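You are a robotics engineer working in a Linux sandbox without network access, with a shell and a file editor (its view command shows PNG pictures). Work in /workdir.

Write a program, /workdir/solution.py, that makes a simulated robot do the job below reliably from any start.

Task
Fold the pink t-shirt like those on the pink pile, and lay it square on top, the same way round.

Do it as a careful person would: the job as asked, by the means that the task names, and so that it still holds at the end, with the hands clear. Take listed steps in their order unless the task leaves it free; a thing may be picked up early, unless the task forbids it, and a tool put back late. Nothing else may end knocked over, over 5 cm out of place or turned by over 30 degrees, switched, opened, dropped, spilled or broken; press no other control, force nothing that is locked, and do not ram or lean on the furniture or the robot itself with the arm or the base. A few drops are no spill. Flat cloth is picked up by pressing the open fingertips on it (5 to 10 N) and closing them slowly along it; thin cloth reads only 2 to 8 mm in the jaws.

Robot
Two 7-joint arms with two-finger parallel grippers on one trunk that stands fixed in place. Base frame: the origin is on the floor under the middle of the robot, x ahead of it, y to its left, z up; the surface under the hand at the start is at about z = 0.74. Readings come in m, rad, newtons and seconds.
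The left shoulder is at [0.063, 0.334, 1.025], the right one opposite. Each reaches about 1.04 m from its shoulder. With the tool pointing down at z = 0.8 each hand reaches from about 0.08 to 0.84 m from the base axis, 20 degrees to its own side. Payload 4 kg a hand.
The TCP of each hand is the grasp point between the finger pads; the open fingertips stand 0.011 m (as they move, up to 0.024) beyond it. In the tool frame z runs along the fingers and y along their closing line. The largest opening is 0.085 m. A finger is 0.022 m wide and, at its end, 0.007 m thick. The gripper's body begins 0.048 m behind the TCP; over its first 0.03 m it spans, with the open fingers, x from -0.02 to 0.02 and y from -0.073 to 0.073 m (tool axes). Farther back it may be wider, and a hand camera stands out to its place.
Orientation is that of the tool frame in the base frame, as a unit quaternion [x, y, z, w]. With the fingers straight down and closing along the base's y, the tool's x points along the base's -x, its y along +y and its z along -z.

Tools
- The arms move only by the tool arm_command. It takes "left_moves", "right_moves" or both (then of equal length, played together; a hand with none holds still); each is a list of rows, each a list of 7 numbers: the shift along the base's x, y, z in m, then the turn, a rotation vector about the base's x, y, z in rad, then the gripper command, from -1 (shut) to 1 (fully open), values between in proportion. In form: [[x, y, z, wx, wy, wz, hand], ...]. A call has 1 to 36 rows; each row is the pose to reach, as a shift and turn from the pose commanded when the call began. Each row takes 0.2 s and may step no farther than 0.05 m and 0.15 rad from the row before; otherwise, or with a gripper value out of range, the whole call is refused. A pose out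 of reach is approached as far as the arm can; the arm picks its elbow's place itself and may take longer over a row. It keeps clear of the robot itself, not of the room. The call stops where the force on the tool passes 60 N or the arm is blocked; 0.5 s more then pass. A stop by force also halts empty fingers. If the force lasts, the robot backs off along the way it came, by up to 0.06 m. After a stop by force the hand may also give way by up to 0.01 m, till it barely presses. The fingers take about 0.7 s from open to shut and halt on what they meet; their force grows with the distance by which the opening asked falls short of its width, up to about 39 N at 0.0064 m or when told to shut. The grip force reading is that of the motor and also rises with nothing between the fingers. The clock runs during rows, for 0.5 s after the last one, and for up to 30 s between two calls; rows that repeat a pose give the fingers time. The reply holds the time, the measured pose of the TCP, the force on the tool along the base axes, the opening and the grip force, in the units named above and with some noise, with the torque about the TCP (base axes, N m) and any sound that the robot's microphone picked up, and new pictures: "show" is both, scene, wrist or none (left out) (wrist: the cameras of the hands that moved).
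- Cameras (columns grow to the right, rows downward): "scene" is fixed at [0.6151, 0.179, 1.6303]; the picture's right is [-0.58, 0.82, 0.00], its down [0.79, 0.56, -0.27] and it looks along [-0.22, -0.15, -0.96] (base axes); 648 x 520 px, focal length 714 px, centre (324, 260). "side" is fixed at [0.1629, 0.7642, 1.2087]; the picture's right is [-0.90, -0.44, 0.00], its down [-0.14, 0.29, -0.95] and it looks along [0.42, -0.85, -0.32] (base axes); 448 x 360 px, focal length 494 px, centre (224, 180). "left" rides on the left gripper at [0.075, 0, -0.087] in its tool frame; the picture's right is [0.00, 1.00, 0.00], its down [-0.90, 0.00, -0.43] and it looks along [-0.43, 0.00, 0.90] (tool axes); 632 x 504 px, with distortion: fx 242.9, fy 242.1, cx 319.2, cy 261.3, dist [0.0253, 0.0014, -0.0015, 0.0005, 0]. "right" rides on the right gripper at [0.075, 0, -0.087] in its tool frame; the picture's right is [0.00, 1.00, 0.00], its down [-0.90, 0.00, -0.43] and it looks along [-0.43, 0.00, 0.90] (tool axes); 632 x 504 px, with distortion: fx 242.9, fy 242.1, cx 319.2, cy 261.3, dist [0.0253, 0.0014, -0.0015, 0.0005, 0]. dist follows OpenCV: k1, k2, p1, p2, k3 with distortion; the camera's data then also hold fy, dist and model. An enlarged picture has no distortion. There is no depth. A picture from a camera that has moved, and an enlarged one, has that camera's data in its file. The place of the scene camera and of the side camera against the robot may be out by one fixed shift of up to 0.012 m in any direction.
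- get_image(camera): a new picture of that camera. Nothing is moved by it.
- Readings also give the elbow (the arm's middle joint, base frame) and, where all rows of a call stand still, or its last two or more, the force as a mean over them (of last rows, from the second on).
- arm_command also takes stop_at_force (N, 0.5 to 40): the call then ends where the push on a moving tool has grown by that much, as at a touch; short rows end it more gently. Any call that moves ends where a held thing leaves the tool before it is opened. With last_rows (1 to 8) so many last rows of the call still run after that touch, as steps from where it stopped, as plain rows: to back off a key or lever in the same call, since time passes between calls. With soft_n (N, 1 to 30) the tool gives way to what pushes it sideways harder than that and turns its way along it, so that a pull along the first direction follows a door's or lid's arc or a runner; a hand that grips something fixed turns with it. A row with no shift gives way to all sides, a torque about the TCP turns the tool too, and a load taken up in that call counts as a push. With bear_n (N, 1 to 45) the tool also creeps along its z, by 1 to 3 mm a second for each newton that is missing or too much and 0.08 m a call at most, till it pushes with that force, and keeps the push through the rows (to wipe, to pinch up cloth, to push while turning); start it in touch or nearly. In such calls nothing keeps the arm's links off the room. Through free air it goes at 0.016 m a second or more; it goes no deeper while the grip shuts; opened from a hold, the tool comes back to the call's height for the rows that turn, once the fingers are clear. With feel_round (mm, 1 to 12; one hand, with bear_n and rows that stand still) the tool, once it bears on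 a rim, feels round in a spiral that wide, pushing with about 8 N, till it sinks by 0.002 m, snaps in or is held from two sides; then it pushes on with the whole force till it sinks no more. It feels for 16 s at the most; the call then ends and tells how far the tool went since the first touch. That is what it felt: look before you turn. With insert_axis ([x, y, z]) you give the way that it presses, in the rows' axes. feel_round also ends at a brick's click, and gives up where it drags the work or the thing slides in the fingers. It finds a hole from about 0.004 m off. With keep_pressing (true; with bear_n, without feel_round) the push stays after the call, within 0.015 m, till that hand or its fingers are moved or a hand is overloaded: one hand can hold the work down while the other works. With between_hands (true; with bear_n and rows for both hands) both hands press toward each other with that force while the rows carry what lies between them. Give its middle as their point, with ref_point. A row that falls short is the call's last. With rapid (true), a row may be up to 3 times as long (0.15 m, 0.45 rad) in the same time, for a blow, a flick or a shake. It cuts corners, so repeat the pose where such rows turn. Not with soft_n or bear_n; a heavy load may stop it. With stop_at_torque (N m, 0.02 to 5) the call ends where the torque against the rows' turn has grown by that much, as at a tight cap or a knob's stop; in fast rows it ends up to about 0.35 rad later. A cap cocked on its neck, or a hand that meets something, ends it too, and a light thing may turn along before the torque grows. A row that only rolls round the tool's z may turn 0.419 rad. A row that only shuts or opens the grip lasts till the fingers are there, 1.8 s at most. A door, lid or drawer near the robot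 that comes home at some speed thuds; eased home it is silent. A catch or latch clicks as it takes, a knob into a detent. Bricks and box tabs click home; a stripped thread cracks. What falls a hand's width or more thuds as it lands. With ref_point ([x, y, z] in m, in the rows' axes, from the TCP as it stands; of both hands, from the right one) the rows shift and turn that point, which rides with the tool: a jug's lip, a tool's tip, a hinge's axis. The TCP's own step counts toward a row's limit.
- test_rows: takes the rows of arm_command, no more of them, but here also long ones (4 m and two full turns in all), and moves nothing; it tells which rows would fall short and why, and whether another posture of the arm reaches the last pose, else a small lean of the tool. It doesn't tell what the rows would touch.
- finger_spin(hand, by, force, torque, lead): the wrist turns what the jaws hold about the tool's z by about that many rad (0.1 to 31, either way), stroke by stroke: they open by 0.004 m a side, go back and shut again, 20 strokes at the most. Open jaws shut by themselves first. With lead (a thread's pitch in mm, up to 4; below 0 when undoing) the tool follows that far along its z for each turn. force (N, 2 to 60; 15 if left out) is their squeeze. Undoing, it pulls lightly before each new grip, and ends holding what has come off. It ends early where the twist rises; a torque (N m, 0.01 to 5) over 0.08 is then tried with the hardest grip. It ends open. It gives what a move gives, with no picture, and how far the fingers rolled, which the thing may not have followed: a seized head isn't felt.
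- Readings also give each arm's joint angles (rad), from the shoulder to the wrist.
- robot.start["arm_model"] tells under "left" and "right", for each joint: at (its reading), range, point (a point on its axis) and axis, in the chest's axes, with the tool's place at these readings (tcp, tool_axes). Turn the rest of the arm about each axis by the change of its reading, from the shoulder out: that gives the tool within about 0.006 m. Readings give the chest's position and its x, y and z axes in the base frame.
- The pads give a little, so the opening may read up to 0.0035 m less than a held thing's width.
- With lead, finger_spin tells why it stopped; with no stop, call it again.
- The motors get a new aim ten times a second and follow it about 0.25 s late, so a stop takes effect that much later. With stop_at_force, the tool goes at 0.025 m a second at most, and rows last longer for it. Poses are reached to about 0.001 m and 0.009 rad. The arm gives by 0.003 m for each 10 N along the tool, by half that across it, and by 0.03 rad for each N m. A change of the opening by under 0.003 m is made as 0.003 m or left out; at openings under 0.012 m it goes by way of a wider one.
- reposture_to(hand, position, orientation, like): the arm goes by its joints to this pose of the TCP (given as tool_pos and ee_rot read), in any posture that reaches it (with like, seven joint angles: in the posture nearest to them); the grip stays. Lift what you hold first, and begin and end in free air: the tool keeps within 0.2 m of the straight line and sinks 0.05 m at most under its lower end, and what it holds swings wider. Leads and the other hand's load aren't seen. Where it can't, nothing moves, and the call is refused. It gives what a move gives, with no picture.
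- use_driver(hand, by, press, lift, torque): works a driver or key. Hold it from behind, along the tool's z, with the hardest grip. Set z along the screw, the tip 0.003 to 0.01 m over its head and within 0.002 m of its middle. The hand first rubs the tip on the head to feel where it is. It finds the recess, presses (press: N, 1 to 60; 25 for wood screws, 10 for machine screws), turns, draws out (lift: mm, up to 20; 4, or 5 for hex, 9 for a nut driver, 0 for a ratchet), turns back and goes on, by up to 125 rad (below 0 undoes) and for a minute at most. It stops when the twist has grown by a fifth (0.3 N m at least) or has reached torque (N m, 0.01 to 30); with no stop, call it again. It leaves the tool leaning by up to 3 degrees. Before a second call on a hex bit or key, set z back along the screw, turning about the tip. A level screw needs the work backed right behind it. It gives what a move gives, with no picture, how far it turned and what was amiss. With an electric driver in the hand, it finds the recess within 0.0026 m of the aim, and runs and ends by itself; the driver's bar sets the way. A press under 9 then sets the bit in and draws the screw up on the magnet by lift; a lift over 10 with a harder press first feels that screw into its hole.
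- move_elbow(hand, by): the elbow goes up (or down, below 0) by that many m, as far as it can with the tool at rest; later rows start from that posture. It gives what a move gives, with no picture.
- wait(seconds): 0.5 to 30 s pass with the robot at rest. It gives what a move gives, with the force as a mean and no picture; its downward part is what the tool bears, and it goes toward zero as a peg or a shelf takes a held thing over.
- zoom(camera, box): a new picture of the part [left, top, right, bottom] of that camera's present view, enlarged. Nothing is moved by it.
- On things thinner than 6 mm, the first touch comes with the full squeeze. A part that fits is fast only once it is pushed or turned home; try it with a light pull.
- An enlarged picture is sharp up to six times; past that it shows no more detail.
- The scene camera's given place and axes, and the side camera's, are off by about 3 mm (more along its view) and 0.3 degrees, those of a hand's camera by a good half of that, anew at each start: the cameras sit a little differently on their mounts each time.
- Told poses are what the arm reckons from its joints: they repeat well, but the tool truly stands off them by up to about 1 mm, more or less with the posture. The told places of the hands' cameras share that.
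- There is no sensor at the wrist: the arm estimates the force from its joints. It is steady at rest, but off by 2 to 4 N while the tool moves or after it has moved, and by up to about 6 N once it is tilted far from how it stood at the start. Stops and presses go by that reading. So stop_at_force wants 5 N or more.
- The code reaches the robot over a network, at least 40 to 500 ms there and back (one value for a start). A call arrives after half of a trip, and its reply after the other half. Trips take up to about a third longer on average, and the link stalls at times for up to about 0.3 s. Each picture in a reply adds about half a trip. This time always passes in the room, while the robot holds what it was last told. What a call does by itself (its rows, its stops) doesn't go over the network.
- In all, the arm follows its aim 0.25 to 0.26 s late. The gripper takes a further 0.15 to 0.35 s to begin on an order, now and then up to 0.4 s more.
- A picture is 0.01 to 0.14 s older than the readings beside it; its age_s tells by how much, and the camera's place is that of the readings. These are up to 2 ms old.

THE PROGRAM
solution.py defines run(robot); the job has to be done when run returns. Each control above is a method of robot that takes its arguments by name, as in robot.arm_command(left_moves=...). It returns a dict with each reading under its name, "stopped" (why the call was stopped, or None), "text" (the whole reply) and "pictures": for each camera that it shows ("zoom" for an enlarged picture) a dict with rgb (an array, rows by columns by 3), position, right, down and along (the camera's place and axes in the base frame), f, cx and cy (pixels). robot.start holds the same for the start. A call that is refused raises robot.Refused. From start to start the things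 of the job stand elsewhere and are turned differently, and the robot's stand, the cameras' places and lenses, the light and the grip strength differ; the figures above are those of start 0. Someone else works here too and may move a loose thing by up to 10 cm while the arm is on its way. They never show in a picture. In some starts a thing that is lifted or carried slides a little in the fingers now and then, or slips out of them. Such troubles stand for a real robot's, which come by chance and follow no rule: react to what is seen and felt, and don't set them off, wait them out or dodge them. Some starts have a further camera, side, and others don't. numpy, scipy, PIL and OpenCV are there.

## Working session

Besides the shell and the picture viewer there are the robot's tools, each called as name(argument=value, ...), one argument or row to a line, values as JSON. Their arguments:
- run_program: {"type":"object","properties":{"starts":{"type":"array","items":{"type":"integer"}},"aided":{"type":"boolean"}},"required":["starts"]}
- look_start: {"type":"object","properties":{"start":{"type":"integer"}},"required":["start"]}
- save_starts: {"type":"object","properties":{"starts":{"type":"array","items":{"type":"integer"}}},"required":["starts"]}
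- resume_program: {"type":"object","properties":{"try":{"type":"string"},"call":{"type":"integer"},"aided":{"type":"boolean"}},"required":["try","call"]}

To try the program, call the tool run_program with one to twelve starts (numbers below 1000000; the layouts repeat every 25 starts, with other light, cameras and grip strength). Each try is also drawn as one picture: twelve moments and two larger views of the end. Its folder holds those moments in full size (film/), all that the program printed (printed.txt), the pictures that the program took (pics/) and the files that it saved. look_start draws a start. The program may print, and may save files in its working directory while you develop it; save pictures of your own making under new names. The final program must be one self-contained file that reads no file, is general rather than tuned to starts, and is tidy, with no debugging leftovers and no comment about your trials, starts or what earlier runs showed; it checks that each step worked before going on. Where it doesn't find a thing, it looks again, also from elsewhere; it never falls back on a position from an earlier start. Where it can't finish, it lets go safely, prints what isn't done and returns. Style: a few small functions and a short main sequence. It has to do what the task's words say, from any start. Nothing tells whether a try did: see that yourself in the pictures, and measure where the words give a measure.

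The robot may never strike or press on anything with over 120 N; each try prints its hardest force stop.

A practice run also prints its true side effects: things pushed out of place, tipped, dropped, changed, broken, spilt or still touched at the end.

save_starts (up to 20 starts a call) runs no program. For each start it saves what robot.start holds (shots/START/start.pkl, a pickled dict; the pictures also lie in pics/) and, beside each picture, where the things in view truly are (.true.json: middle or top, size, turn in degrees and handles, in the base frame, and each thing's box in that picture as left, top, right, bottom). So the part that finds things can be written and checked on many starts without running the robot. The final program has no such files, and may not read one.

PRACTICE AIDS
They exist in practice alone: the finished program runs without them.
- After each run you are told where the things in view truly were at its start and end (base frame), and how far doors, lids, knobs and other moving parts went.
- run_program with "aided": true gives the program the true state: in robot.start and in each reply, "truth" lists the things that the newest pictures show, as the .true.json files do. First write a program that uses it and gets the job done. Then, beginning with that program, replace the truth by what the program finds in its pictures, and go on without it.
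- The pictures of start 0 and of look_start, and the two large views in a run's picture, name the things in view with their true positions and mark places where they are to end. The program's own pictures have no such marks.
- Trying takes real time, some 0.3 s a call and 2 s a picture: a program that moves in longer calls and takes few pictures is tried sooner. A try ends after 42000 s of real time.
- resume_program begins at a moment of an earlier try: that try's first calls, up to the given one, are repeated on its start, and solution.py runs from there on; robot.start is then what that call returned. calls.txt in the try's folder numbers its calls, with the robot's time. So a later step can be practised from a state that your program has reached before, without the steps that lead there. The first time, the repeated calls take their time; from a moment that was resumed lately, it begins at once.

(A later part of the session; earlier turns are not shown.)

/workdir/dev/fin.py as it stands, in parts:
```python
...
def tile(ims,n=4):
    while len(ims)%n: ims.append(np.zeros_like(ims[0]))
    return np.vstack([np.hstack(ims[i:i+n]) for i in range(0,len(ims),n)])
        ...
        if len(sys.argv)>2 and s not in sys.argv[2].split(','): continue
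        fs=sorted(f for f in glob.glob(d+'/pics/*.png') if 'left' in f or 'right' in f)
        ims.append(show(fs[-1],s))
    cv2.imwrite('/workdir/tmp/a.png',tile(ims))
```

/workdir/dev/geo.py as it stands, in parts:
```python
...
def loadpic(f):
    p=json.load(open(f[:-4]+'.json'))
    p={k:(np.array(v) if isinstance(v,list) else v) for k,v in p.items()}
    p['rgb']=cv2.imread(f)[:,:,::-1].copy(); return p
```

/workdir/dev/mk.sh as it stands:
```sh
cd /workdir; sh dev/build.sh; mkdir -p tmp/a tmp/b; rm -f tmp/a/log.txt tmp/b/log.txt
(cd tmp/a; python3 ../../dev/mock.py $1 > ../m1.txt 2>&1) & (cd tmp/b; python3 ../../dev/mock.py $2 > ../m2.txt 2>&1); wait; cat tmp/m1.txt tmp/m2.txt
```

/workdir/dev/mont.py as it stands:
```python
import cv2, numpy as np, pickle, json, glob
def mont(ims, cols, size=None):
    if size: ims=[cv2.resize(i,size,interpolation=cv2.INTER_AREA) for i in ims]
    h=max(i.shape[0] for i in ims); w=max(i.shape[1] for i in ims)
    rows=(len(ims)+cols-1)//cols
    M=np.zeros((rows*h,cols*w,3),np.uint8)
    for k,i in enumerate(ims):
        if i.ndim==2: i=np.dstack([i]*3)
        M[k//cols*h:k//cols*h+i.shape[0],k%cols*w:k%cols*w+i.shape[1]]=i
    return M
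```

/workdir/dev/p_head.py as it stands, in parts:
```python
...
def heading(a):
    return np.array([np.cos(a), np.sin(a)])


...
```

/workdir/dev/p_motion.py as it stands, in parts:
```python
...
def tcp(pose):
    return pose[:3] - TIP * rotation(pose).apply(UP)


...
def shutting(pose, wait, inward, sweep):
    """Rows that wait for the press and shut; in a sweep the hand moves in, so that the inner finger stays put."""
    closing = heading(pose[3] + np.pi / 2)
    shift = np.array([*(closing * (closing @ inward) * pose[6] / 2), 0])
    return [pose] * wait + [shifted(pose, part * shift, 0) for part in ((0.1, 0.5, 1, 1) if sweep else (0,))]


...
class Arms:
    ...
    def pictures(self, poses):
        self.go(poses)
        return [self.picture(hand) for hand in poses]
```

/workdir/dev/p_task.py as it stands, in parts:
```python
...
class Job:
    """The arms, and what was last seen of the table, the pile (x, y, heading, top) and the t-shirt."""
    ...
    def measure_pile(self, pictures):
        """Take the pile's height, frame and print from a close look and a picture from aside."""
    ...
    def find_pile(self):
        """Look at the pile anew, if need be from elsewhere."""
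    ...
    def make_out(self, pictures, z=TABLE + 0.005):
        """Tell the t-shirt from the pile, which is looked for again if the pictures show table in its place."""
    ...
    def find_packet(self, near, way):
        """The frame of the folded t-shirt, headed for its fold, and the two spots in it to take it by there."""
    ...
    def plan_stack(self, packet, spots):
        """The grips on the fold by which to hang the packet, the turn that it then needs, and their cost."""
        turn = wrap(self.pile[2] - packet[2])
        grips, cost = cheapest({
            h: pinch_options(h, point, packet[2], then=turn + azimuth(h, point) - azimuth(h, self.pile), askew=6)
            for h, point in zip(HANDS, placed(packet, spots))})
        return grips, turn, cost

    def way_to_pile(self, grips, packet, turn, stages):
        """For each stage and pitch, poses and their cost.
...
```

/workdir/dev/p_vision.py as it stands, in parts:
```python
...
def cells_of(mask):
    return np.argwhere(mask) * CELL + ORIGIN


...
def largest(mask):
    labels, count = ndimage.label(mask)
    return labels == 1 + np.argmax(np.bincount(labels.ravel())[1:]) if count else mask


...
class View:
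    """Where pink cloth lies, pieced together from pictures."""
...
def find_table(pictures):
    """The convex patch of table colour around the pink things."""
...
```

```bash
cd /workdir; for d in runs/024_* runs/021_*; do echo $d; grep -i -E "truth|spy|size" $d/log.txt | tail -2 | cut -c1-330; done; cat dev/geo.py | head -60; cat shots/0/pics/000_scene.true.json 2>/dev/null | head -c 1500
```

```text
runs/024_start13
   truth [[0.532, 0.155, 0.742], [0.494, 0.164, 0.742], [0.564, 0.033, 0.758], [0.474, 0.01, 0.756]] [0.506, 0.133, 0.742] 0.24 0.777 [[0.414, -0.074, 0.759], [0.588, -0.072, 0.763], [0.595, 0.151, 0.747], [0.425, 0.162, 0.758]]
   truth [[0.636, -0.231, 0.792], [0.645, -0.313, 0.786], [0.575, -0.21, 0.793], [0.528, -0.29, 0.796]] [0.639, -0.271, 0.786] 0.25 0.818 [[0.412, -0.323, 0.8], [0.616, -0.37, 0.804], [0.65, -0.177, 0.793], [0.437, -0.15, 0.801]]
runs/024_start14
   truth [[0.468, 0.179, 0.742], [0.445, 0.183, 0.742], [0.546, 0.089, 0.756], [0.498, 0.056, 0.757]] [0.472, 0.151, 0.742] 0.25 0.779 [[0.379, 0.157, 0.756], [0.452, -0.067, 0.757], [0.619, -0.011, 0.754], [0.534, 0.207, 0.752]]
   truth [[0.694, -0.217, 0.788], [0.681, -0.281, 0.788], [0.621, -0.167, 0.79], [0.6, -0.222, 0.796]] [0.681, -0.235, 0.791] 0.25 0.82 [[0.447, -0.247, 0.801], [0.66, -0.325, 0.78], [0.706, -0.155, 0.808], [0.496, -0.091, 0.794]]
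runs/024_start302
   truth [0.621, -0.373, 0.75] -72.0
   truth [[0.715, -0.294, 0.785], [0.754, -0.409, 0.786], [0.641, -0.329, 0.793], [0.654, -0.429, 0.794]] [0.72, -0.359, 0.788] 0.26 0.816 [[0.482, -0.34, 0.792], [0.53, -0.498, 0.804], [0.75, -0.452, 0.784], [0.682, -0.254, 0.792]]
runs/024_start314
   truth [[0.493, 0.209, 0.742], [0.453, 0.187, 0.744], [0.547, 0.108, 0.762], [0.46, 0.08, 0.755]] [0.482, 0.184, 0.742] 0.24 0.776 [[0.396, 0.183, 0.763], [0.417, -0.037, 0.758], [0.586, -0.017, 0.748], [0.554, 0.212, 0.746]]
   truth [[0.7, -0.218, 0.786], [0.668, -0.304, 0.791], [0.636, -0.178, 0.792], [0.599, -0.276, 0.795]] [0.694, -0.247, 0.785] 0.25 0.824 [[0.452, -0.264, 0.801], [0.658, -0.342, 0.803], [0.713, -0.154, 0.796], [0.497, -0.109, 0.802]]
runs/024_start409
   truth [[0.602, -0.242, 0.783], [0.612, -0.392, 0.786], [0.56, -0.286, 0.79], [0.563, -0.37, 0.802]] [0.619, -0.297, 0.776] 0.27 0.816 [[0.385, -0.257, 0.807], [0.405, -0.431, 0.81], [0.632, -0.419, 0.789], [0.589, -0.197, 0.796]]
   truth [[0.603, -0.247, 0.785], [0.612, -0.393, 0.786], [0.56, -0.286, 0.791], [0.563, -0.37, 0.802]] [0.62, -0.297, 0.776] 0.27 0.819 [[0.385, -0.256, 0.806], [0.405, -0.431, 0.81], [0.632, -0.419, 0.789], [0.599, -0.213, 0.81]]
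runs/024_start410
   truth [0.444, -0.217, 0.771] -79.0
   truth [0.455, -0.204, 0.75] -81.0
runs/024_start416
   truth [[0.622, -0.269, 0.787], [0.651, -0.362, 0.786], [0.531, -0.302, 0.796], [0.577, -0.415, 0.798]] [0.639, -0.339, 0.788] 0.26 0.82 [[0.405, -0.313, 0.789], [0.451, -0.487, 0.807], [0.657, -0.422, 0.793], [0.601, -0.233, 0.794]]
   truth [[0.622, -0.269, 0.787], [0.651, -0.36, 0.787], [0.53, -0.302, 0.796], [0.577, -0.414, 0.798]] [0.639, -0.338, 0.787] 0.25 0.819 [[0.405, -0.313, 0.789], [0.451, -0.487, 0.807], [0.658, -0.421, 0.799], [0.601, -0.233, 0.794]]
runs/024_start419
   truth [[0.634, -0.106, 0.784], [0.627, -0.185, 0.793], [0.589, -0.121, 0.796], [0.569, -0.198, 0.805]] [0.641, -0.136, 0.781] 0.26 0.823 [[0.409, -0.084, 0.792], [0.418, -0.245, 0.797], [0.642, -0.255, 0.788], [0.621, -0.044, 0.785]]
   truth [[0.634, -0.106, 0.784], [0.628, -0.181, 0.793], [0.589, -0.12, 0.796], [0.57, -0.198, 0.805]] [0.641, -0.135, 0.781] 0.26 0.825 [[0.409, -0.084, 0.792], [0.418, -0.246, 0.797], [0.645, -0.245, 0.797], [0.621, -0.044, 0.785]]
runs/024_start424
   truth [[0.703, -0.244, 0.775], [0.677, -0.411, 0.786], [0.6, -0.309, 0.786], [0.614, -0.373, 0.792]] [0.67, -0.341, 0.79] 0.28 0.817 [[0.446, -0.427, 0.804], [0.668, -0.443, 0.79], [0.703, -0.244, 0.775], [0.452, -0.257, 0.795]]
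   truth [[0.7, -0.25, 0.771], [0.677, -0.411, 0.786], [0.6, -0.31, 0.786], [0.614, -0.374, 0.791]] [0.671, -0.342, 0.79] 0.27 0.817 [[0.446, -0.427, 0.804], [0.668, -0.443, 0.79], [0.7, -0.25, 0.771], [0.452, -0.256, 0.796]]
runs/024_start427
   truth [0.617, -0.373, 0.75] -71.0
   truth [[0.72, -0.29, 0.784], [0.751, -0.436, 0.784], [0.629, -0.323, 0.791], [0.644, -0.436, 0.794]] [0.712, -0.352, 0.79] 0.26 0.822 [[0.48, -0.341, 0.796], [0.534, -0.501, 0.796], [0.748, -0.446, 0.787], [0.689, -0.247, 0.783]]
runs/024_start5
   truth [[0.795, -0.177, 0.785], [0.768, -0.312, 0.788], [0.701, -0.201, 0.793], [0.665, -0.31, 0.795]] [0.759, -0.281, 0.789] 0.27 0.817 [[0.527, -0.309, 0.803], [0.74, -0.37, 0.783], [0.801, -0.186, 0.782], [0.571, -0.138, 0.803]]
   truth [[0.791, -0.188, 0.806], [0.768, -0.312, 0.788], [0.701, -0.202, 0.792], [0.665, -0.311, 0.795]] [0.759, -0.282, 0.79] 0.27 0.824 [[0.526, -0.309, 0.802], [0.74, -0.37, 0.782], [0.79, -0.183, 0.791], [0.571, -0.138, 0.803]]
runs/024_start7
   truth [0.45, -0.205, 0.771] -106.0
   truth [0.46, -0.206, 0.75] -108.0
runs/021_start0
   truth [[0.533, 0.163, 0.75], [0.469, 0.138, 0.751], [0.566, 0.05, 0.756], [0.477, 0.007, 0.756]] [0.511, 0.123, 0.742] 0.25 0.779 [[0.42, 0.108, 0.765], [0.466, -0.097, 0.757], [0.635, -0.061, 0.747], [0.583, 0.152, 0.758]]
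   truth [[0.666, -0.223, 0.782], [0.629, -0.388, 0.792], [0.592, -0.274, 0.793], [0.556, -0.35, 0.803]] [0.651, -0.303, 0.79] 0.27 0.821 [[0.422, -0.364, 0.804], [0.627, -0.403, 0.809], [0.656, -0.195, 0.786], [0.442, -0.19, 0.804]]
runs/021_start1
   truth [[0.518, -0.32, 0.787], [0.566, -0.443, 0.791], [0.442, -0.363, 0.793], [0.484, -0.423, 0.792]] [0.528, -0.364, 0.785] 0.26 0.819 [[0.294, -0.362, 0.795], [0.357, -0.526, 0.806], [0.568, -0.47, 0.782], [0.486, -0.275, 0.794]]
   truth [[0.518, -0.32, 0.787], [0.564, -0.437, 0.792], [0.442, -0.363, 0.793], [0.483, -0.422, 0.792]] [0.528, -0.364, 0.785] 0.26 0.819 [[0.294, -0.362, 0.795], [0.357, -0.527, 0.807], [0.564, -0.475, 0.785], [0.486, -0.275, 0.794]]
runs/021_start11
   truth [[0.622, -0.167, 0.791], [0.609, -0.276, 0.795], [0.532, -0.138, 0.791], [0.51, -0.26, 0.796]] [0.596, -0.216, 0.792] 0.25 0.817 [[0.374, -0.25, 0.795], [0.588, -0.299, 0.807], [0.605, -0.109, 0.791], [0.401, -0.089, 0.793]]
   truth [0.491, -0.187, 0.771] -99.0
runs/021_start12
   truth [[0.45, 0.234, 0.742], [0.424, 0.242, 0.744], [0.508, 0.119, 0.752], [0.379, 0.094, 0.755]] [0.444, 0.208, 0.742] 0.24 0.792 [[0.352, 0.221, 0.751], [0.365, 0.008, 0.76], [0.545, 0.014, 0.754], [0.517, 0.223, 0.76]]
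   truth [[0.644, -0.227, 0.786], [0.587, -0.279, 0.799], [0.575, -0.168, 0.791], [0.518, -0.271, 0.797]] [0.625, -0.256, 0.788] 0.25 0.819 [[0.395, -0.228, 0.8], [0.565, -0.34, 0.796], [0.668, -0.175, 0.795], [0.486, -0.071, 0.803]]
runs/021_start13
   truth [0.523, -0.262, 0.771] -97.0
   truth [0.534, -0.265, 0.75] -100.0
runs/021_start14
   truth [[0.471, 0.228, 0.742], [0.43, 0.189, 0.744], [0.468, 0.081, 0.749], [0.432, 0.082, 0.761]] [0.467, 0.2, 0.742] 0.25 0.779 [[0.374, 0.154, 0.753], [0.432, -0.028, 0.764], [0.608, 0.024, 0.759], [0.523, 0.24, 0.748]]
   truth [[0.707, -0.203, 0.783], [0.636, -0.273, 0.809], [0.637, -0.216, 0.796], [0.621, -0.266, 0.81]] [0.693, -0.235, 0.784] 0.26 0.822 [[0.452, -0.255, 0.797], [0.648, -0.329, 0.795], [0.721, -0.145, 0.794], [0.507, -0.087, 0.798]]
runs/021_start2
   truth [0.605, -0.38, 0.771] -67.0
   truth [0.614, -0.371, 0.75] -71.0
runs/021_start21
   truth [0.402, -0.804, 0.771] -75.0
   truth [0.411, -0.8, 0.75] -77.0
runs/021_start3
   truth [[0.475, -0.055, 0.742], [0.514, -0.047, 0.742], [0.424, 0.069, 0.755], [0.508, 0.066, 0.756]] [0.489, -0.015, 0.742] 0.26 0.777 [[0.38, 0.171, 0.752], [0.402, -0.059, 0.746], [0.57, -0.042, 0.753], [0.564, 0.195, 0.747]]
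   truth [[0.563, -0.442, 0.785], [0.556, -0.534, 0.791], [0.463, -0.428, 0.791], [0.476, -0.514, 0.799]] [0.541, -0.479, 0.794] 0.26 0.82 [[0.323, -0.563, 0.807], [0.541, -0.579, 0.794], [0.556, -0.378, 0.79], [0.33, -0.385, 0.796]]
runs/021_start5
   truth [[0.797, -0.245, 0.806], [0.793, -0.305, 0.81], [0.804, -0.25, 0.88], [0.798, -0.287, 0.919]] [0.832, -0.283, 0.808] 0.08 1.043 [[0.762, -0.361, 0.82], [0.802, -0.378, 0.871], [0.848, -0.198, 0.831], [0.794, -0.188, 0.816]]
   truth [[0.755, -0.235, 0.788], [0.735, -0.285, 0.795], [0.689, -0.216, 0.8], [0.663, -0.256, 0.799]] [0.768, -0.27, 0.782] 0.25 0.823 [[0.528, -0.301, 0.792], [0.733, -0.367, 0.784], [0.782, -0.178, 0.793], [0.574, -0.131, 0.801]]
runs/021_start7
   truth [0.448, -0.205, 0.771] -106.0
   truth [0.458, -0.206, 0.75] -108.0
runs/021_start8
   truth [[0.772, -0.301, 0.793], [0.755, -0.425, 0.795], [0.669, -0.314, 0.792], [0.636, -0.362, 0.791]] [0.736, -0.369, 0.791] 0.28 0.815 [[0.512, -0.417, 0.793], [0.732, -0.472, 0.785], [0.762, -0.249, 0.771], [0.54, -0.24, 0.796]]
   truth [[0.772, -0.304, 0.791], [0.755, -0.425, 0.795], [0.669, -0.314, 0.792], [0.636, -0.362, 0.791]] [0.735, -0.37, 0.788] 0.28 0.815 [[0.512, -0.417, 0.793], [0.732, -0.472, 0.785], [0.765, -0.258, 0.797], [0.541, -0.24, 0.796]]
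import sys; sys.path.insert(0,'/workdir/dev')
from mont import *
from base import project
def ortho(pic, x0=0.1,x1=1.2,y0=-1.1,y1=1.1,res=0.005,z=0.74):
    X,Y=np.meshgrid(np.arange(x1,x0,-res),np.arange(y1,y0,-res),indexing='ij')
    P=np.dstack([X,Y,np.full_like(X,z)])
    uv=project(pic,P).astype(np.float32)
    ok=((P-pic['position'])@pic['along'])>0.05
    im=cv2.remap(pic['rgb'],uv[...,0],uv[...,1],cv2.INTER_LINEAR)
    im[~ok]=0
    return im
def loadpic(f):
    p=json.load(open(f[:-4]+'.json'))
    p={k:(np.array(v) if isinstance(v,list) else v) for k,v in p.items()}
    p['rgb']=cv2.imread(f)[:,:,::-1].copy(); return p
{"time_s": 0.0, "things": [{"name": "pink t-shirt", "centre": [0.614, 0.156, 0.766], "corners": [[0.495, 0.206, 0.748], [0.589, 0.003, 0.756], [0.68, 0.099, 0.783], [0.671, 0.288, 0.742]], "top_z": 0.82, "own_corners": [[0.564, 0.162, 0.742], [0.624, 0.145, 0.767], [0.502, 0.214, 0.742], [0.61, 0.068, 0.741]], "lies_open": 0.2, "neck": [0.661, 0.273, 0.743], "box": [212, 358, 405, 520]}, {"name": "folded pink t-shirt", "centre": [0.54, -0.286, 0.771], "size": [0.215, 0.244, 0.021], "yaw": -95.0, "tilt": 0, "foot_top_z": [0.761, 0.781], "box": [0, 92, 168, 307]}]}
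```

```bash
cd /workdir; for d in runs/02[1-4]_*; do echo $d $(ls $d/pics 2>/dev/null| grep -E "side.png|zoom.png" | tail -4); done; grep -n -E "snap|keep|log\(|next_variant" dev/p_task.py
```

```text
runs/021_start0 000_side.png
runs/021_start1 000_side.png
runs/021_start11 000_side.png
runs/021_start12 000_side.png
runs/021_start13 000_side.png
runs/021_start14 000_side.png
runs/021_start2 000_side.png
runs/021_start21 000_side.png
runs/021_start3 000_side.png
runs/021_start5 000_side.png
runs/021_start7 000_side.png
runs/021_start8 000_side.png
runs/022_start301 000_side.png
runs/022_start302 000_side.png
runs/022_start303 000_side.png
runs/022_start308 000_side.png
runs/022_start311 000_side.png
runs/022_start312 000_side.png
runs/022_start313 000_side.png
runs/022_start314 000_side.png
runs/022_start315 000_side.png
runs/022_start317 000_side.png
runs/022_start320 000_side.png
runs/022_start322 000_side.png
runs/023_start402 000_side.png
runs/023_start409 000_side.png
runs/023_start410 000_side.png
runs/023_start416 000_side.png
runs/023_start419 000_side.png
runs/023_start423 000_side.png
runs/023_start424 000_side.png
runs/023_start427 000_side.png
runs/023_start434 000_side.png
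runs/023_start441 000_side.png
runs/023_start449 000_side.png
runs/023_start452 000_side.png
runs/024_start13 000_side.png
runs/024_start14 000_side.png
runs/024_start302 000_side.png
runs/024_start314 000_side.png
runs/024_start409 000_side.png
runs/024_start410 000_side.png
runs/024_start416 000_side.png
runs/024_start419 000_side.png
runs/024_start424 000_side.png
runs/024_start427 000_side.png
runs/024_start5 000_side.png
runs/024_start7 000_side.png
119:        keep('pile', close, top, self.pile)
120:        log('pile', self.pile, 'table', cells_of(self.table).min(axis=0), cells_of(self.table).max(axis=0))
129:                log('pile', self.pile)
199:        log('far end', tip, out)
214:        log('gap', gap)
235:            log('fetch', tip, way)
240:        log('middle', middle, 'tip', tip, way, turn)
263:        log('plan', *least(plans))
277:        log('shoulder hang', spots[0], 'turn', turn)
289:        log('hem', within(flat, points))
314:            log('state', frame, error, area(self.shirt), matches(self.shirt, whole, HEM), front, folded_away * 1)
348:        log('side', side, within(frame, [cuff, sleeve, hem, corner, flank]))
360:            log('frame', frame, error, *box_around(self.shirt, frame[2]), collar)
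380:        log('packet', packet, size, area(self.shirt) / size.prod())
431:        log('swing', *least(plans)[1:3], least(plans)[0])
456:        log('stack', turn)
457:        log('grip', *[arms.reply[h + '_grip_width'] for h in HANDS], *[arms.pose[h][3:6] for h in HANDS])
476:        keep('top', picture, self.pile[3] + 0.02, self.pile)
488:        log('tuck', spot)
503:            log('check', edge.min(axis=0), edge.max(axis=0), collar, area(cloth), spot, beyond)
519:        They stand along its side as that lay at home, so that the pile keeps its heading.
529:        log('push', by)
562:            log('returned', self.pile - self.home)
609:    next_variant()
618:        log('setback', setback)
```

```bash
cd /workdir/dev; cat > ends.py <<'E'
from fin import *
ims=[]
for r in sys.argv[1].split(','):
  for d in sorted(glob.glob(f'/workdir/runs/{r}_start*')):
    s=d.split('start')[-1]
    fs=sorted(f for f in glob.glob(d+'/pics/*.png') if 'left' in f or 'right' in f)
    v=S.View([loadpic(fs[-1])],0.80); c=S.cells_of(S.largest(v.cloth)).mean(axis=0)
    p=loadpic(d+'/pics/000_scene.png'); im=cv2.imread(sorted(glob.glob(d+'/film/*.png'))[-1])
    P=np.array([*c,0.79])-p['position']; z=P@p['along']; u=p['cx']+p['f']*(P@p['right'])/z; w=p['cy']+p['f']*(P@p['down'])/z
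    k=im.shape[1]/p['rgb'].shape[1]; h=0.19*p['f']/z*k; sc=160/h
    M=np.array([[sc,0,160-u*k*sc],[0,sc,160-w*k*sc]]); o=cv2.warpAffine(im,M,(320,320),flags=cv2.INTER_CUBIC)
    cv2.putText(o,s,(3,14),0,0.5,(0,255,255),1); ims.append(o)
cv2.imwrite('/workdir/tmp/a.png',tile(ims,6))
E
python3 ends.py 032,033
```

```text
(no output)
```

View /workdir/tmp/a.png

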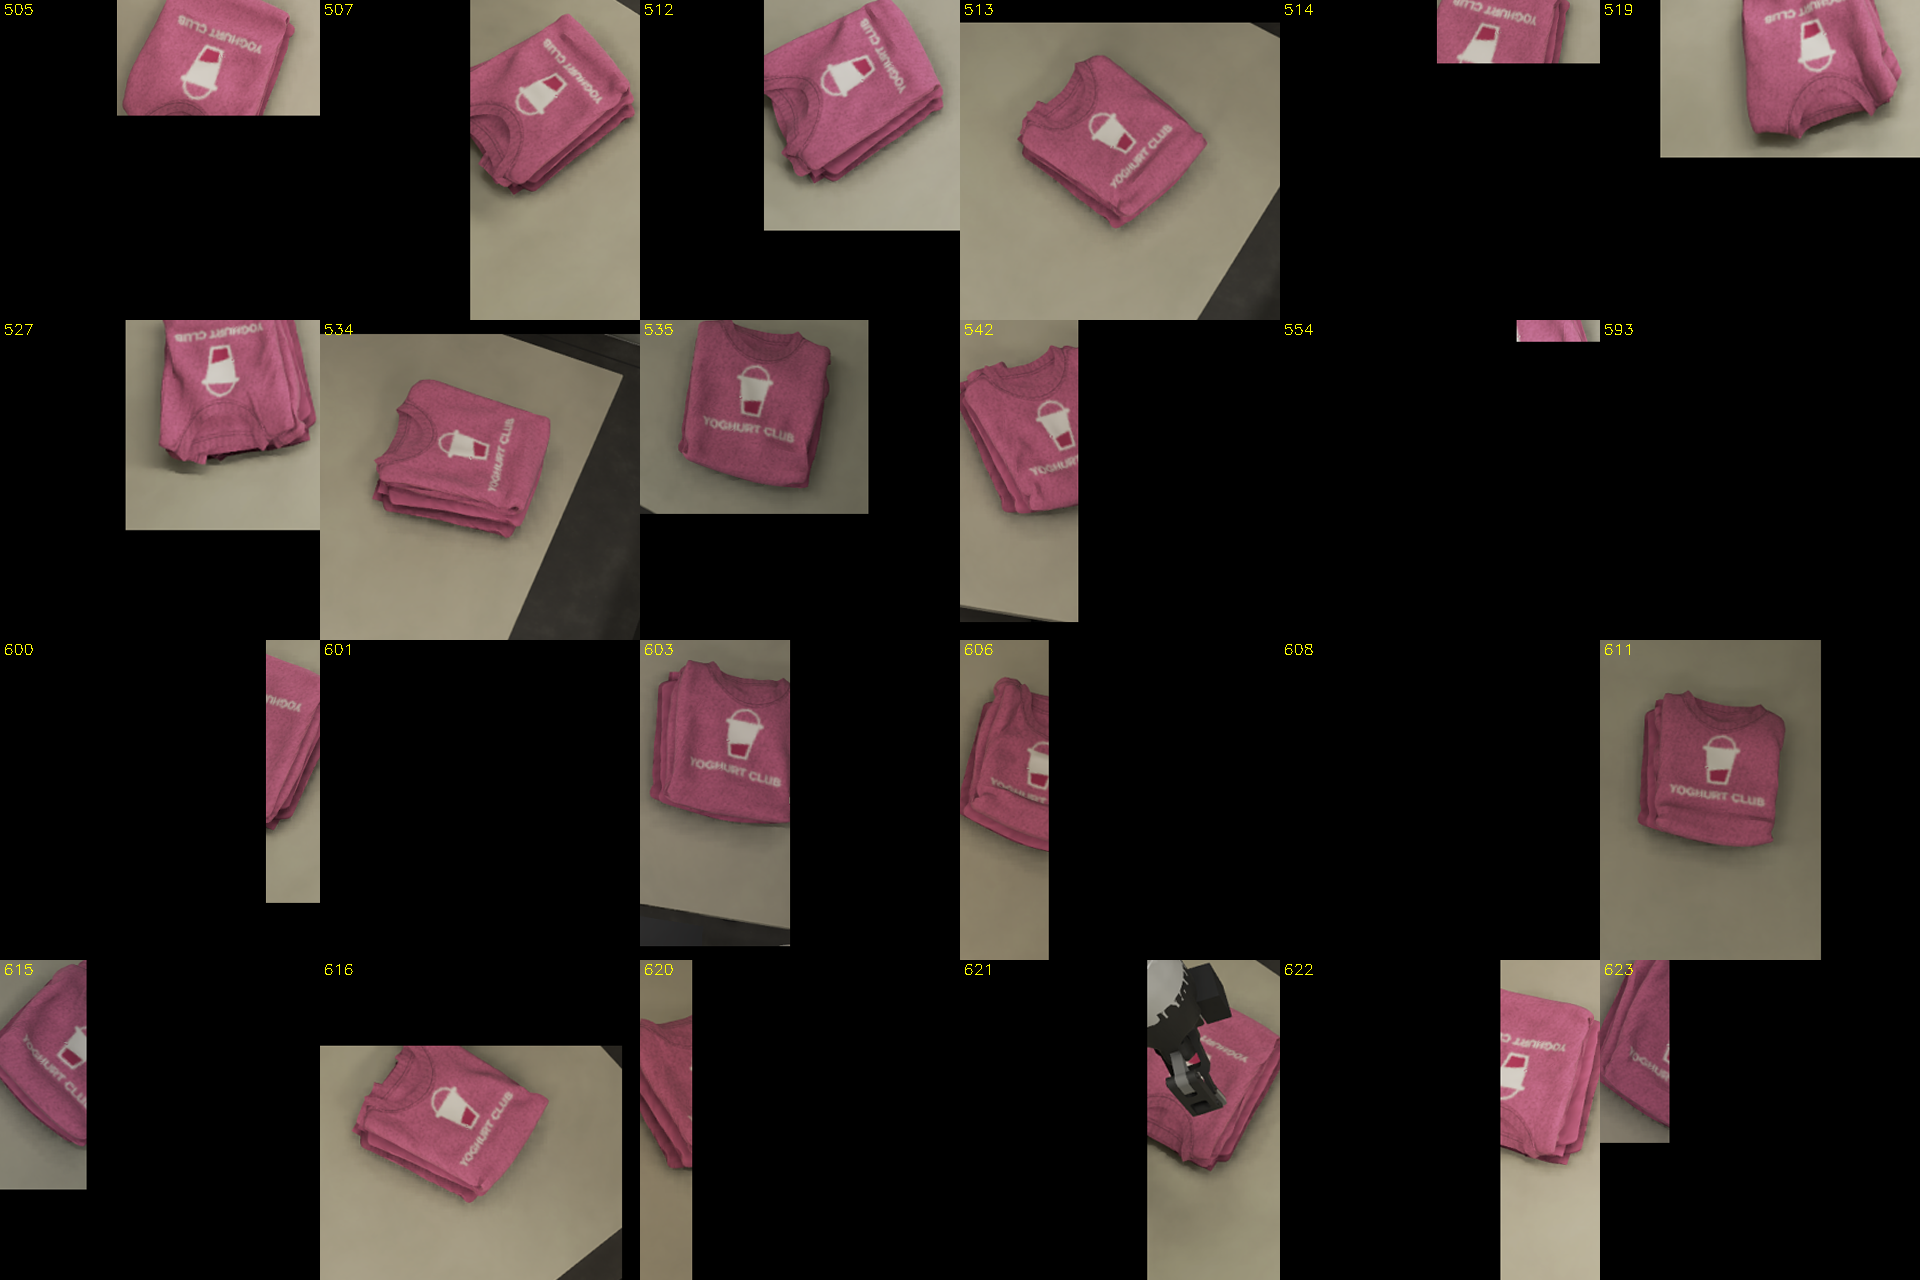

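```bash
cd /workdir; tail -32 runs/033_start606/calls.txt | tr '\n' ';'; echo; tail -20 runs/033_start601/calls.txt | tr '\n' ';'; echo; tail -20 runs/033_start611/calls.txt | tr '\n' ';'; echo; cat dev/r517.py; cat dev/mk2.sh; ls runs/033_start606/pics | grep png | tail -5
```

```text
215 517.2 s move_elbow;216 518.4 s arm_command;217 520.3 s arm_command;218 525.9 s arm_command;219 527.3 s arm_command;220 528.6 s arm_command;221 532.9 s arm_command;222 533.1 s get_image;223 533.3 s get_image;224 537.0 s arm_command;225 537.1 s get_image;226 539.4 s arm_command;227 539.5 s get_image;228 543.3 s arm_command;229 544.5 s arm_command;230 546.4 s arm_command;231 561.4 s arm_command;232 565.2 s arm_command;233 567.1 s arm_command;234 568.4 s arm_command;235 569.8 s arm_command;236 579.1 s reposture_to;237 583.3 s arm_command;238 583.4 s get_image;239 585.9 s arm_command;240 591.3 s arm_command;241 592.8 s arm_command;242 592.9 s get_image;243 594.8 s arm_command;244 595.9 s arm_command;245 596.9 s arm_command;246 598.3 s arm_command;
85 230.1 s arm_command;86 233.0 s arm_command;87 235.8 s move_elbow;88 236.2 s get_image;89 236.8 s get_image;90 240.3 s arm_command;91 240.7 s get_image;92 247.8 s arm_command;93 249.3 s arm_command;94 251.3 s arm_command;95 259.9 s arm_command;96 264.8 s arm_command;97 266.4 s arm_command;98 268.0 s arm_command;99 272.1 s arm_command;100 272.5 s get_image;101 275.6 s arm_command;102 277.0 s arm_command;103 278.3 s arm_command;104 280.7 s arm_command;
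85 224.1 s arm_command;86 226.2 s arm_command;87 230.6 s arm_command;88 230.8 s get_image;89 231.2 s get_image;90 234.6 s arm_command;91 234.9 s get_image;92 238.8 s arm_command;93 240.2 s arm_command;94 242.1 s arm_command;95 251.3 s arm_command;96 255.2 s arm_command;97 257.0 s arm_command;98 258.8 s arm_command;99 261.8 s arm_command;100 262.0 s get_image;101 263.8 s arm_command;102 265.2 s arm_command;103 266.2 s arm_command;104 269.0 s arm_command;

def run(robot):
    log('START', robot.start['text'])
    spy = _Spy(robot)
    job = Job(spy); arms = job.arms
    for h in HANDS: arms.pose[h][6] = 0
    job.pile = np.array([0.5052068829536438, -0.2835172414779663, 0.38050633128001454, 0.7775])
    packet = np.array([0.4336574375629425, 0.05898267775774002, -1.2753554886317027]); turn = 1.655861819911717
    grips = dict(arms.pose)
    ways = [p for p, _ in job.way_to_pile(grips, packet, turn, [(-1, 0)] + [(s, .5 * s) for s in (0, .25, .5, .75, 1)])]
    for way in ways:
        log('way', *way.values(), arm_shape('right', way['right'])[1][0, [WRIST, ELBOW], :3])
        arms.carry(way, speed=0.2)
        snap(spy)
cd /workdir; sh dev/mk.sh "$1" "$2" | grep -vE "q7|stage [0-6]|lies folded|pile err"; cat tmp/a/log.txt tmp/b/log.txt | grep -E "^(variant|swing|grip|costs|setback|middle)" | sed -E 's/^variant ([0-9]+).*/== \1/' | cut -c1-200
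263_right.png
265_right.png
267_right.png
280_right.png
284_right.png
```

```bash
cd /workdir/dev; cat > rstate.py <<'E'
"""rstate.py: pile, packet and grips before the last stack of a try, from its pictures."""
from fin import *
out={}
for r,s in (('033','606'),('033','601'),('033','611'),('033','615')):
    d=f'/workdir/runs/{r}_start{s}'
    fs=sorted(f for f in glob.glob(d+'/pics/*.png') if ('left' in f or 'right' in f) and '000_' not in f)
    n=[int(f.split('/')[-1].split('_')[0]) for f in fs]
    job=S.Job.__new__(S.Job); job.pile=None
    ps=[loadpic(f) for f in fs[:4]]; job.table=S.find_table(ps)
    job.look_down=lambda *a: loadpic(fs[4]); job.measure_pile(ps)
    i=max(i for i,f in enumerate(fs) if 'right' in f and 'left' in fs[i-1] and n[i]-n[i-1]<=2)
    job.look=lambda t,h,z: job.make_out([loadpic(f) for f in fs[i-1:i+1]],z)
    packet,spots=job.find_packet(None,-1.4)
    job.look_down=lambda *a: loadpic(fs[i+1]); job.find_pile()
    grips,turn,_=job.plan_stack(packet,spots)
    grips={h:S.shutting(g,0,-S.heading(packet[2]),True)[-1] for h,g in grips.items()}
    hang=next(job.way_to_pile(grips,packet,turn,[(1,.5)]))[0]
    out[s]=dict(pile=job.pile.tolist(),packet=packet.tolist(),turn=float(turn),grips={h:g.tolist() for h,g in grips.items()},hang=S.tcp(hang['left']).tolist(),motif=np.round(job.motif,4).tolist())
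    print(s,job.pile,packet,turn,np.round(hang['left'],3),np.round(hang['right'],3))
    for p in (0.4,0.8,1.1):
        e=next(job.way_to_pile(grips,packet,turn,[(2,p)])); print('  ',p,np.round(e[0]['left'],2),np.round(e[0]['right'],2),round(e[1],2))
open('r_states.py','w').write('STATES = '+repr(out)+'\n')
E
python3 rstate.py; sed -n 1,200p mock.py
```

```text
606 [ 0.53343397 -0.40298116 -0.2783002   0.7725    ] [ 0.48611999 -0.02916002 -1.71269368] 1.4343934768187818 [ 0.696 -0.372  1.024  1.155  0.857 -0.553  0.   ] [ 0.657 -0.509  1.024  1.716  0.988  0.616  0.   ]
   0.4 [ 0.46 -0.3   0.8   1.29  0.38 -0.11  0.  ] [ 0.42 -0.44  0.8   1.4   0.49  0.39  0.  ] 0.0
   0.8 [ 0.46 -0.3   0.8   1.29  0.58 -0.16  0.  ] [ 0.42 -0.44  0.8   1.45  0.67  0.36  0.  ] 0.08
   1.1 [ 0.46 -0.3   0.8   1.29  0.58 -0.16  0.  ] [ 0.42 -0.44  0.8   1.45  0.67  0.36  0.  ] 0.2
601 [ 0.43393213 -0.40981001  0.34302367  0.7725    ] [ 0.50121224  0.06529427 -1.22318942] 1.5662130931378977 [ 0.549 -0.292  1.024 -1.357  0.758 -0.132  0.   ] [ 0.597 -0.427  1.024  2.285  0.098  1.105  0.   ]
   0.4 [ 0.32 -0.38  0.8  -1.24  0.16 -0.16  0.  ] [ 0.36 -0.51  0.8   1.96 -0.2   0.78  0.  ] 0.32
   0.8 [ 0.32 -0.38  0.8  -1.24  0.16 -0.16  0.  ] [ 0.36 -0.51  0.8   1.96 -0.2   0.78  0.  ] 0.48
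   1.1 [ 0.32 -0.38  0.8  -1.24  0.16 -0.16  0.  ] [ 0.36 -0.51  0.8   1.96 -0.2   0.78  0.  ] 0.6
611 [ 0.50079775 -0.19587636 -0.22680026  0.7725    ] [ 0.44299999  0.11499999 -1.57079633] 1.3439960688835146 [ 0.659 -0.169  1.024  1.2    0.307 -0.657  0.   ] [ 0.628 -0.302  1.024  1.434  0.548  0.248  0.   ]
   0.4 [ 0.42 -0.11  0.8   1.31  0.12 -0.34  0.  ] [ 0.39 -0.25  0.8   1.35  0.22  0.05  0.  ] 0.11
   0.8 [ 0.42 -0.11  0.8   1.31  0.12 -0.34  0.  ] [ 0.39 -0.25  0.8   1.35  0.22  0.05  0.  ] 0.27
   1.1 [ 0.42 -0.11  0.8   1.31  0.12 -0.34  0.  ] [ 0.39 -0.25  0.8   1.35  0.22  0.05  0.  ] 0.39
615 [ 0.57385057 -0.34156758 -0.53581123  0.775     ] [ 0.57299995 -0.036      -1.57079633] 1.0349850933858225 [ 0.745 -0.343  1.027  1.066  0.976 -0.508  0.   ] [ 0.665 -0.479  1.027  1.646  1.164  0.588  0.   ]
   0.4 [ 0.53 -0.22  0.8   1.08  0.41  0.11  0.  ] [ 0.45 -0.35  0.8   1.15  0.58  0.48  0.  ] 0.04
   0.8 [ 0.53 -0.22  0.8   1.08  0.41  0.11  0.  ] [ 0.45 -0.35  0.8   1.15  0.58  0.48  0.  ] 0.2
   1.1 [ 0.53 -0.22  0.8   1.08  0.41  0.11  0.  ] [ 0.45 -0.35  0.8   1.15  0.58  0.48  0.  ] 0.32
"""Kinematic stand-in with drawn pictures: catches coding errors, unreachable poses and near collisions."""
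import pickle, numpy as np, json, glob, cv2, sys, time
from scipy.spatial.transform import Rotation as Rot
sys.path.insert(0, '/workdir'); import solution as M
PINK = (220, 110, 160)
class Mock:
    class Refused(Exception): pass
    def __init__(s, n):
        s.start = pickle.load(open(f'/workdir/shots/{n}/start.pkl', 'rb'))
        T = [t for f in glob.glob(f'/workdir/shots/{n}/pics/*.true.json') for t in json.load(open(f))['things']]
        p = ([t for t in T if 'yaw' in t] + [dict(centre=[.66, -.53], yaw=-90)])[0]; s.pile = np.array([*p['centre'][:2], np.radians(p['yaw'] + 90)])
        s.st = dict(s.start); pics = [s.start['pictures'][h] for h in M.HANDS]
        c = M.cells_of(M.find_table(pics)); x0, y1 = c[:, 0].min(), c[:, 1].max()
        s.table = M.polygon(np.array([(x0, y1), (x0 + .8, y1), (x0 + .8, y1 - 1.3), (x0, y1 - 1.3)]))
        h = [t for t in T if 'own_corners' in t][0]; c, sl = np.array(h['centre'][:2]), np.array(h['own_corners'][2][:2])
        s.shirt = (np.linalg.norm(np.moveaxis(np.indices(M.GRID), 0, -1) * M.CELL + M.ORIGIN - c, axis=2) < 0.08) | M.polygon(M.placed(np.array([*sl, M.angle(sl - c)]), [(-.02, 0), (.02, 0), (.02, -.12), (-.02, -.12)]))
        s.print = s.shirt & False
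        s.shut = {h: False for h in M.HANDS}; s.stage = 0; s.worst = (1, 1); s.grab = {}; s.npic = 0
    def tip(s, h): return np.array(s.st[h + '_tool_pos']) + M.TIP * Rot.from_quat(s.st[h + '_ee_rot']).apply([0, 0, 1])
    def pose(s, p, R, w):
        z = R.apply([0, 0, 1]); l = M.unit(z[:2]) * np.arccos(np.clip(-z[2], -1, 1))
        yaw = M.angle((Rot.from_rotvec([-l[1], l[0], 0]) * R).apply([1, 0, 0]))
        return np.r_[p + M.TIP * z, yaw, l, w]
    def arm_command(s, **kw):
        s.st = dict(s.st); k = 3 if kw.get('rapid') else 1; track = {}; s.st['stopped'] = None
        n = len(kw.get('left_moves') or kw.get('right_moves')); assert 1 <= n <= 36
        if 'stop_at_force' in kw and len(kw) > 2:
            n = n // 2 + 1; s.st['stopped'] = 'force'
        for h in M.HANDS:
            rows = (kw.get(h + '_moves') or [[0] * 6 + [-1 if s.shut[h] else s.st[h + '_grip_width'] / 0.0425 - 1]] * n)[:n]
            p0, r0 = np.array(s.st[h + '_tool_pos']), Rot.from_quat(s.st[h + '_ee_rot']); prev = np.zeros(7); track[h] = []
            q = list(s.st[h + '_joint angles']); last = s.pose(p0, r0, 0)
            for r in map(np.array, rows):
                assert np.linalg.norm(r[:3] - prev[:3]) <= 0.05 * k + 1e-9, 'step'
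                assert (Rot.from_rotvec(r[3:6]) * Rot.from_rotvec(prev[3:6]).inv()).magnitude() <= 0.15 * k, 'turn'
                prev = r; R = Rot.from_rotvec(r[3:6]) * r0; P = s.pose(p0 + r[:3], R, (r[6] + 1) * 0.0425)
                q[6] -= M.SIDE[h] * M.wrap(P[3] - M.azimuth(h, P) - last[3] + M.azimuth(h, last)); last = P
                if abs(q[6]) > 2.75: print('   !! q7', h, round(q[6], 2))
                track[h].append(M.arm_shape(h, P))
            s.st[h + '_tool_pos'] = list(p0 + r[:3]); s.st[h + '_ee_rot'] = list(R.as_quat()); s.st[h + '_grip_width'] = max(0.006, (r[6] + 1) * 0.0425)
            s.st[h + '_joint angles'] = q; s.st[h + '_elbow'] = track[h][-1][1][0, M.ELBOW, :3]
            if r[6] < -0.99 and not s.shut[h]: s.grab[h] = s.tip(h)[:2]
            track[h + 'open'] = s.shut[h] and r[6] > -0.99; s.shut[h] = r[6] < -0.99
        slack = min(t[0][0] for h in M.HANDS for t in track[h]); gap = min(M.gaps_between(a[1], b[1])[0, 0] for a, b in zip(track['left'], track['right']))
        if slack < -0.005 or gap < 0.01: print('   !! stage', s.stage, 't', round(s.st['clock'], 1), 'slack', round(slack, 3), 'gap', round(gap, 3), np.round(s.tip('left'), 2), np.round(s.tip('right'), 2))
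        if track['leftopen'] or track['rightopen']: s.released([h for h in M.HANDS if track[h + 'open']])
        s.st['clock'] += n * 0.2 + 0.8; s.before = getattr(s, 'now', None); s.now = (s.tip('left') + s.tip('right'))[:2] / 2
        if n > 3 and not s.st['stopped']: s.came = M.unit(s.now - s.before) if s.before is not None else None
        return s.st
    def released(s, hands):
        s.stage += 1; L, R = s.tip('left')[:2], s.tip('right')[:2]; mid = (L + R) / 2
        if s.stage == 1:
            f = np.array([0, 0, 0.0]); a, b = np.array([-0.255, -0.14]), np.array([0.15, -0.46])
            f[2] = M.angle(L - R) - M.angle(M.placed(f, a) - M.placed(f, b)); f[:2] = L - M.placed(f, a)
            s.shirt = M.polygon(M.placed(f, M.OUTLINE[4:-1]))
        elif s.stage == 2:
            s.shirt = M.polygon(M.placed(s.flat, M.OUTLINE + (0, s.pull)))
            s.stage += not s.pull
        elif s.stage == 3:
            s.shirt = M.polygon(M.placed(s.flat, M.OUTLINE))
        elif s.stage >= 7:
            if len(hands) == 2:
                g = (s.grab['left'] + s.grab['right']) / 2; f0 = np.array([*g, M.angle(s.grab['left'] - s.grab['right'])]); f1 = np.array([*mid, M.angle(L - R)])
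                s.shirt = M.polygon(M.placed(f1, M.within(f0, M.contour(s.shirt))))
                if s.stage == 8: s.shirt = s.shirt & False
        elif len(hands) == 2 or s.stage <= 6:
            g = np.mean([s.grab[h] for h in hands], axis=0); c = (g + mid) / 2; way = M.unit(mid - g)
            P = M.cells_of(s.shirt); d = (P - c) @ way; P = P - 2 * np.minimum(d, 0)[:, None] * way
            m = np.zeros(M.GRID, bool); m[tuple(np.round(M.to_cell(P)).astype(int).T)] = True; s.shirt = M.ndimage.binary_closing(m, iterations=2)
    def get_image(s, camera):
        R = Rot.from_quat(s.st[camera + '_ee_rot']); p = dict(s.start['pictures'][camera]); p['dist'] = np.zeros(5)
        p['position'] = np.array(s.st[camera + '_tool_pos']) + R.apply([0.075, 0, -0.087])
        p['right'], p['down'], p['along'] = R.apply([[0, 1, 0], [-0.903, 0, -0.429], [-0.429, 0, 0.903]])
        v, u = np.indices((504, 632)); ray = ((u - p['cx']) / p['f'])[..., None] * p['right'] + ((v - p['cy']) / p['fy'])[..., None] * p['down'] + p['along']
        at = lambda z: (p['position'] + ray * ((z - p['position'][2]) / np.minimum(ray[..., 2], -1e-3))[..., None])[..., :2]
        rgb = np.full((504, 632, 3), 60, np.uint8); P = at(0.745); L = lambda m, P: M.lookup(m.astype(float), P) > 0.5
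        rgb[L(s.table, P)] = (170, 150, 120); shirt = s.shirt
        held = [h for h in M.HANDS if s.shut[h]]
        if s.stage == 0 and held:
            t = s.tip(held[0])[:2]; w = M.TRAIL
            shirt = M.polygon(M.placed(np.array([*t, w]), np.array([(0, 0), (.06, -.3), (0, -.43), (-.06, -.3)])))
        rgb[L(shirt & ~s.print, P)] = PINK; rgb[L(s.print, P)] = 240; Q = M.within(s.pile, at(0.781))
        rgb[(abs(Q) < M.FOLDED / 2).all(axis=2)] = PINK
        rgb[((abs(Q - (0, -0.07)) < (0.06, 0.015)).all(axis=2) | (abs(Q - (0, -0.02)) < (0.02, 0.02)).all(axis=2))] = 240
        s.npic += 1
        return {**s.st, 'pictures': {camera: {**p, 'rgb': rgb}}}
_push = M.Job.push_pile
def push(job, by):
    _push(job, by); job.arms.robot.r.pile[:2] = job.pile[:2]; print('   pushed', by)
M.Job.push_pile = push
M.REPEAT = 1
_plan = M.Job.plan_flat
def plan(job, *a):
    r = _plan(job, *a); job.arms.robot.r.flat = r[0]; job.arms.robot.r.pull = M.PULL; return r
M.Job.plan_flat = plan
if __name__ == '__main__':
    for n in sys.argv[1:]:
        t = time.time(); m = Mock(int(n)); print('== start', n); M.run(m); print('   pile err', np.round(m.pile[:2] - m.tip('right')[:2], 2), 'clock', round(m.st['clock']), 'stage', m.stage, 'pics', m.npic, 'cpu', round(time.time() - t))
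```

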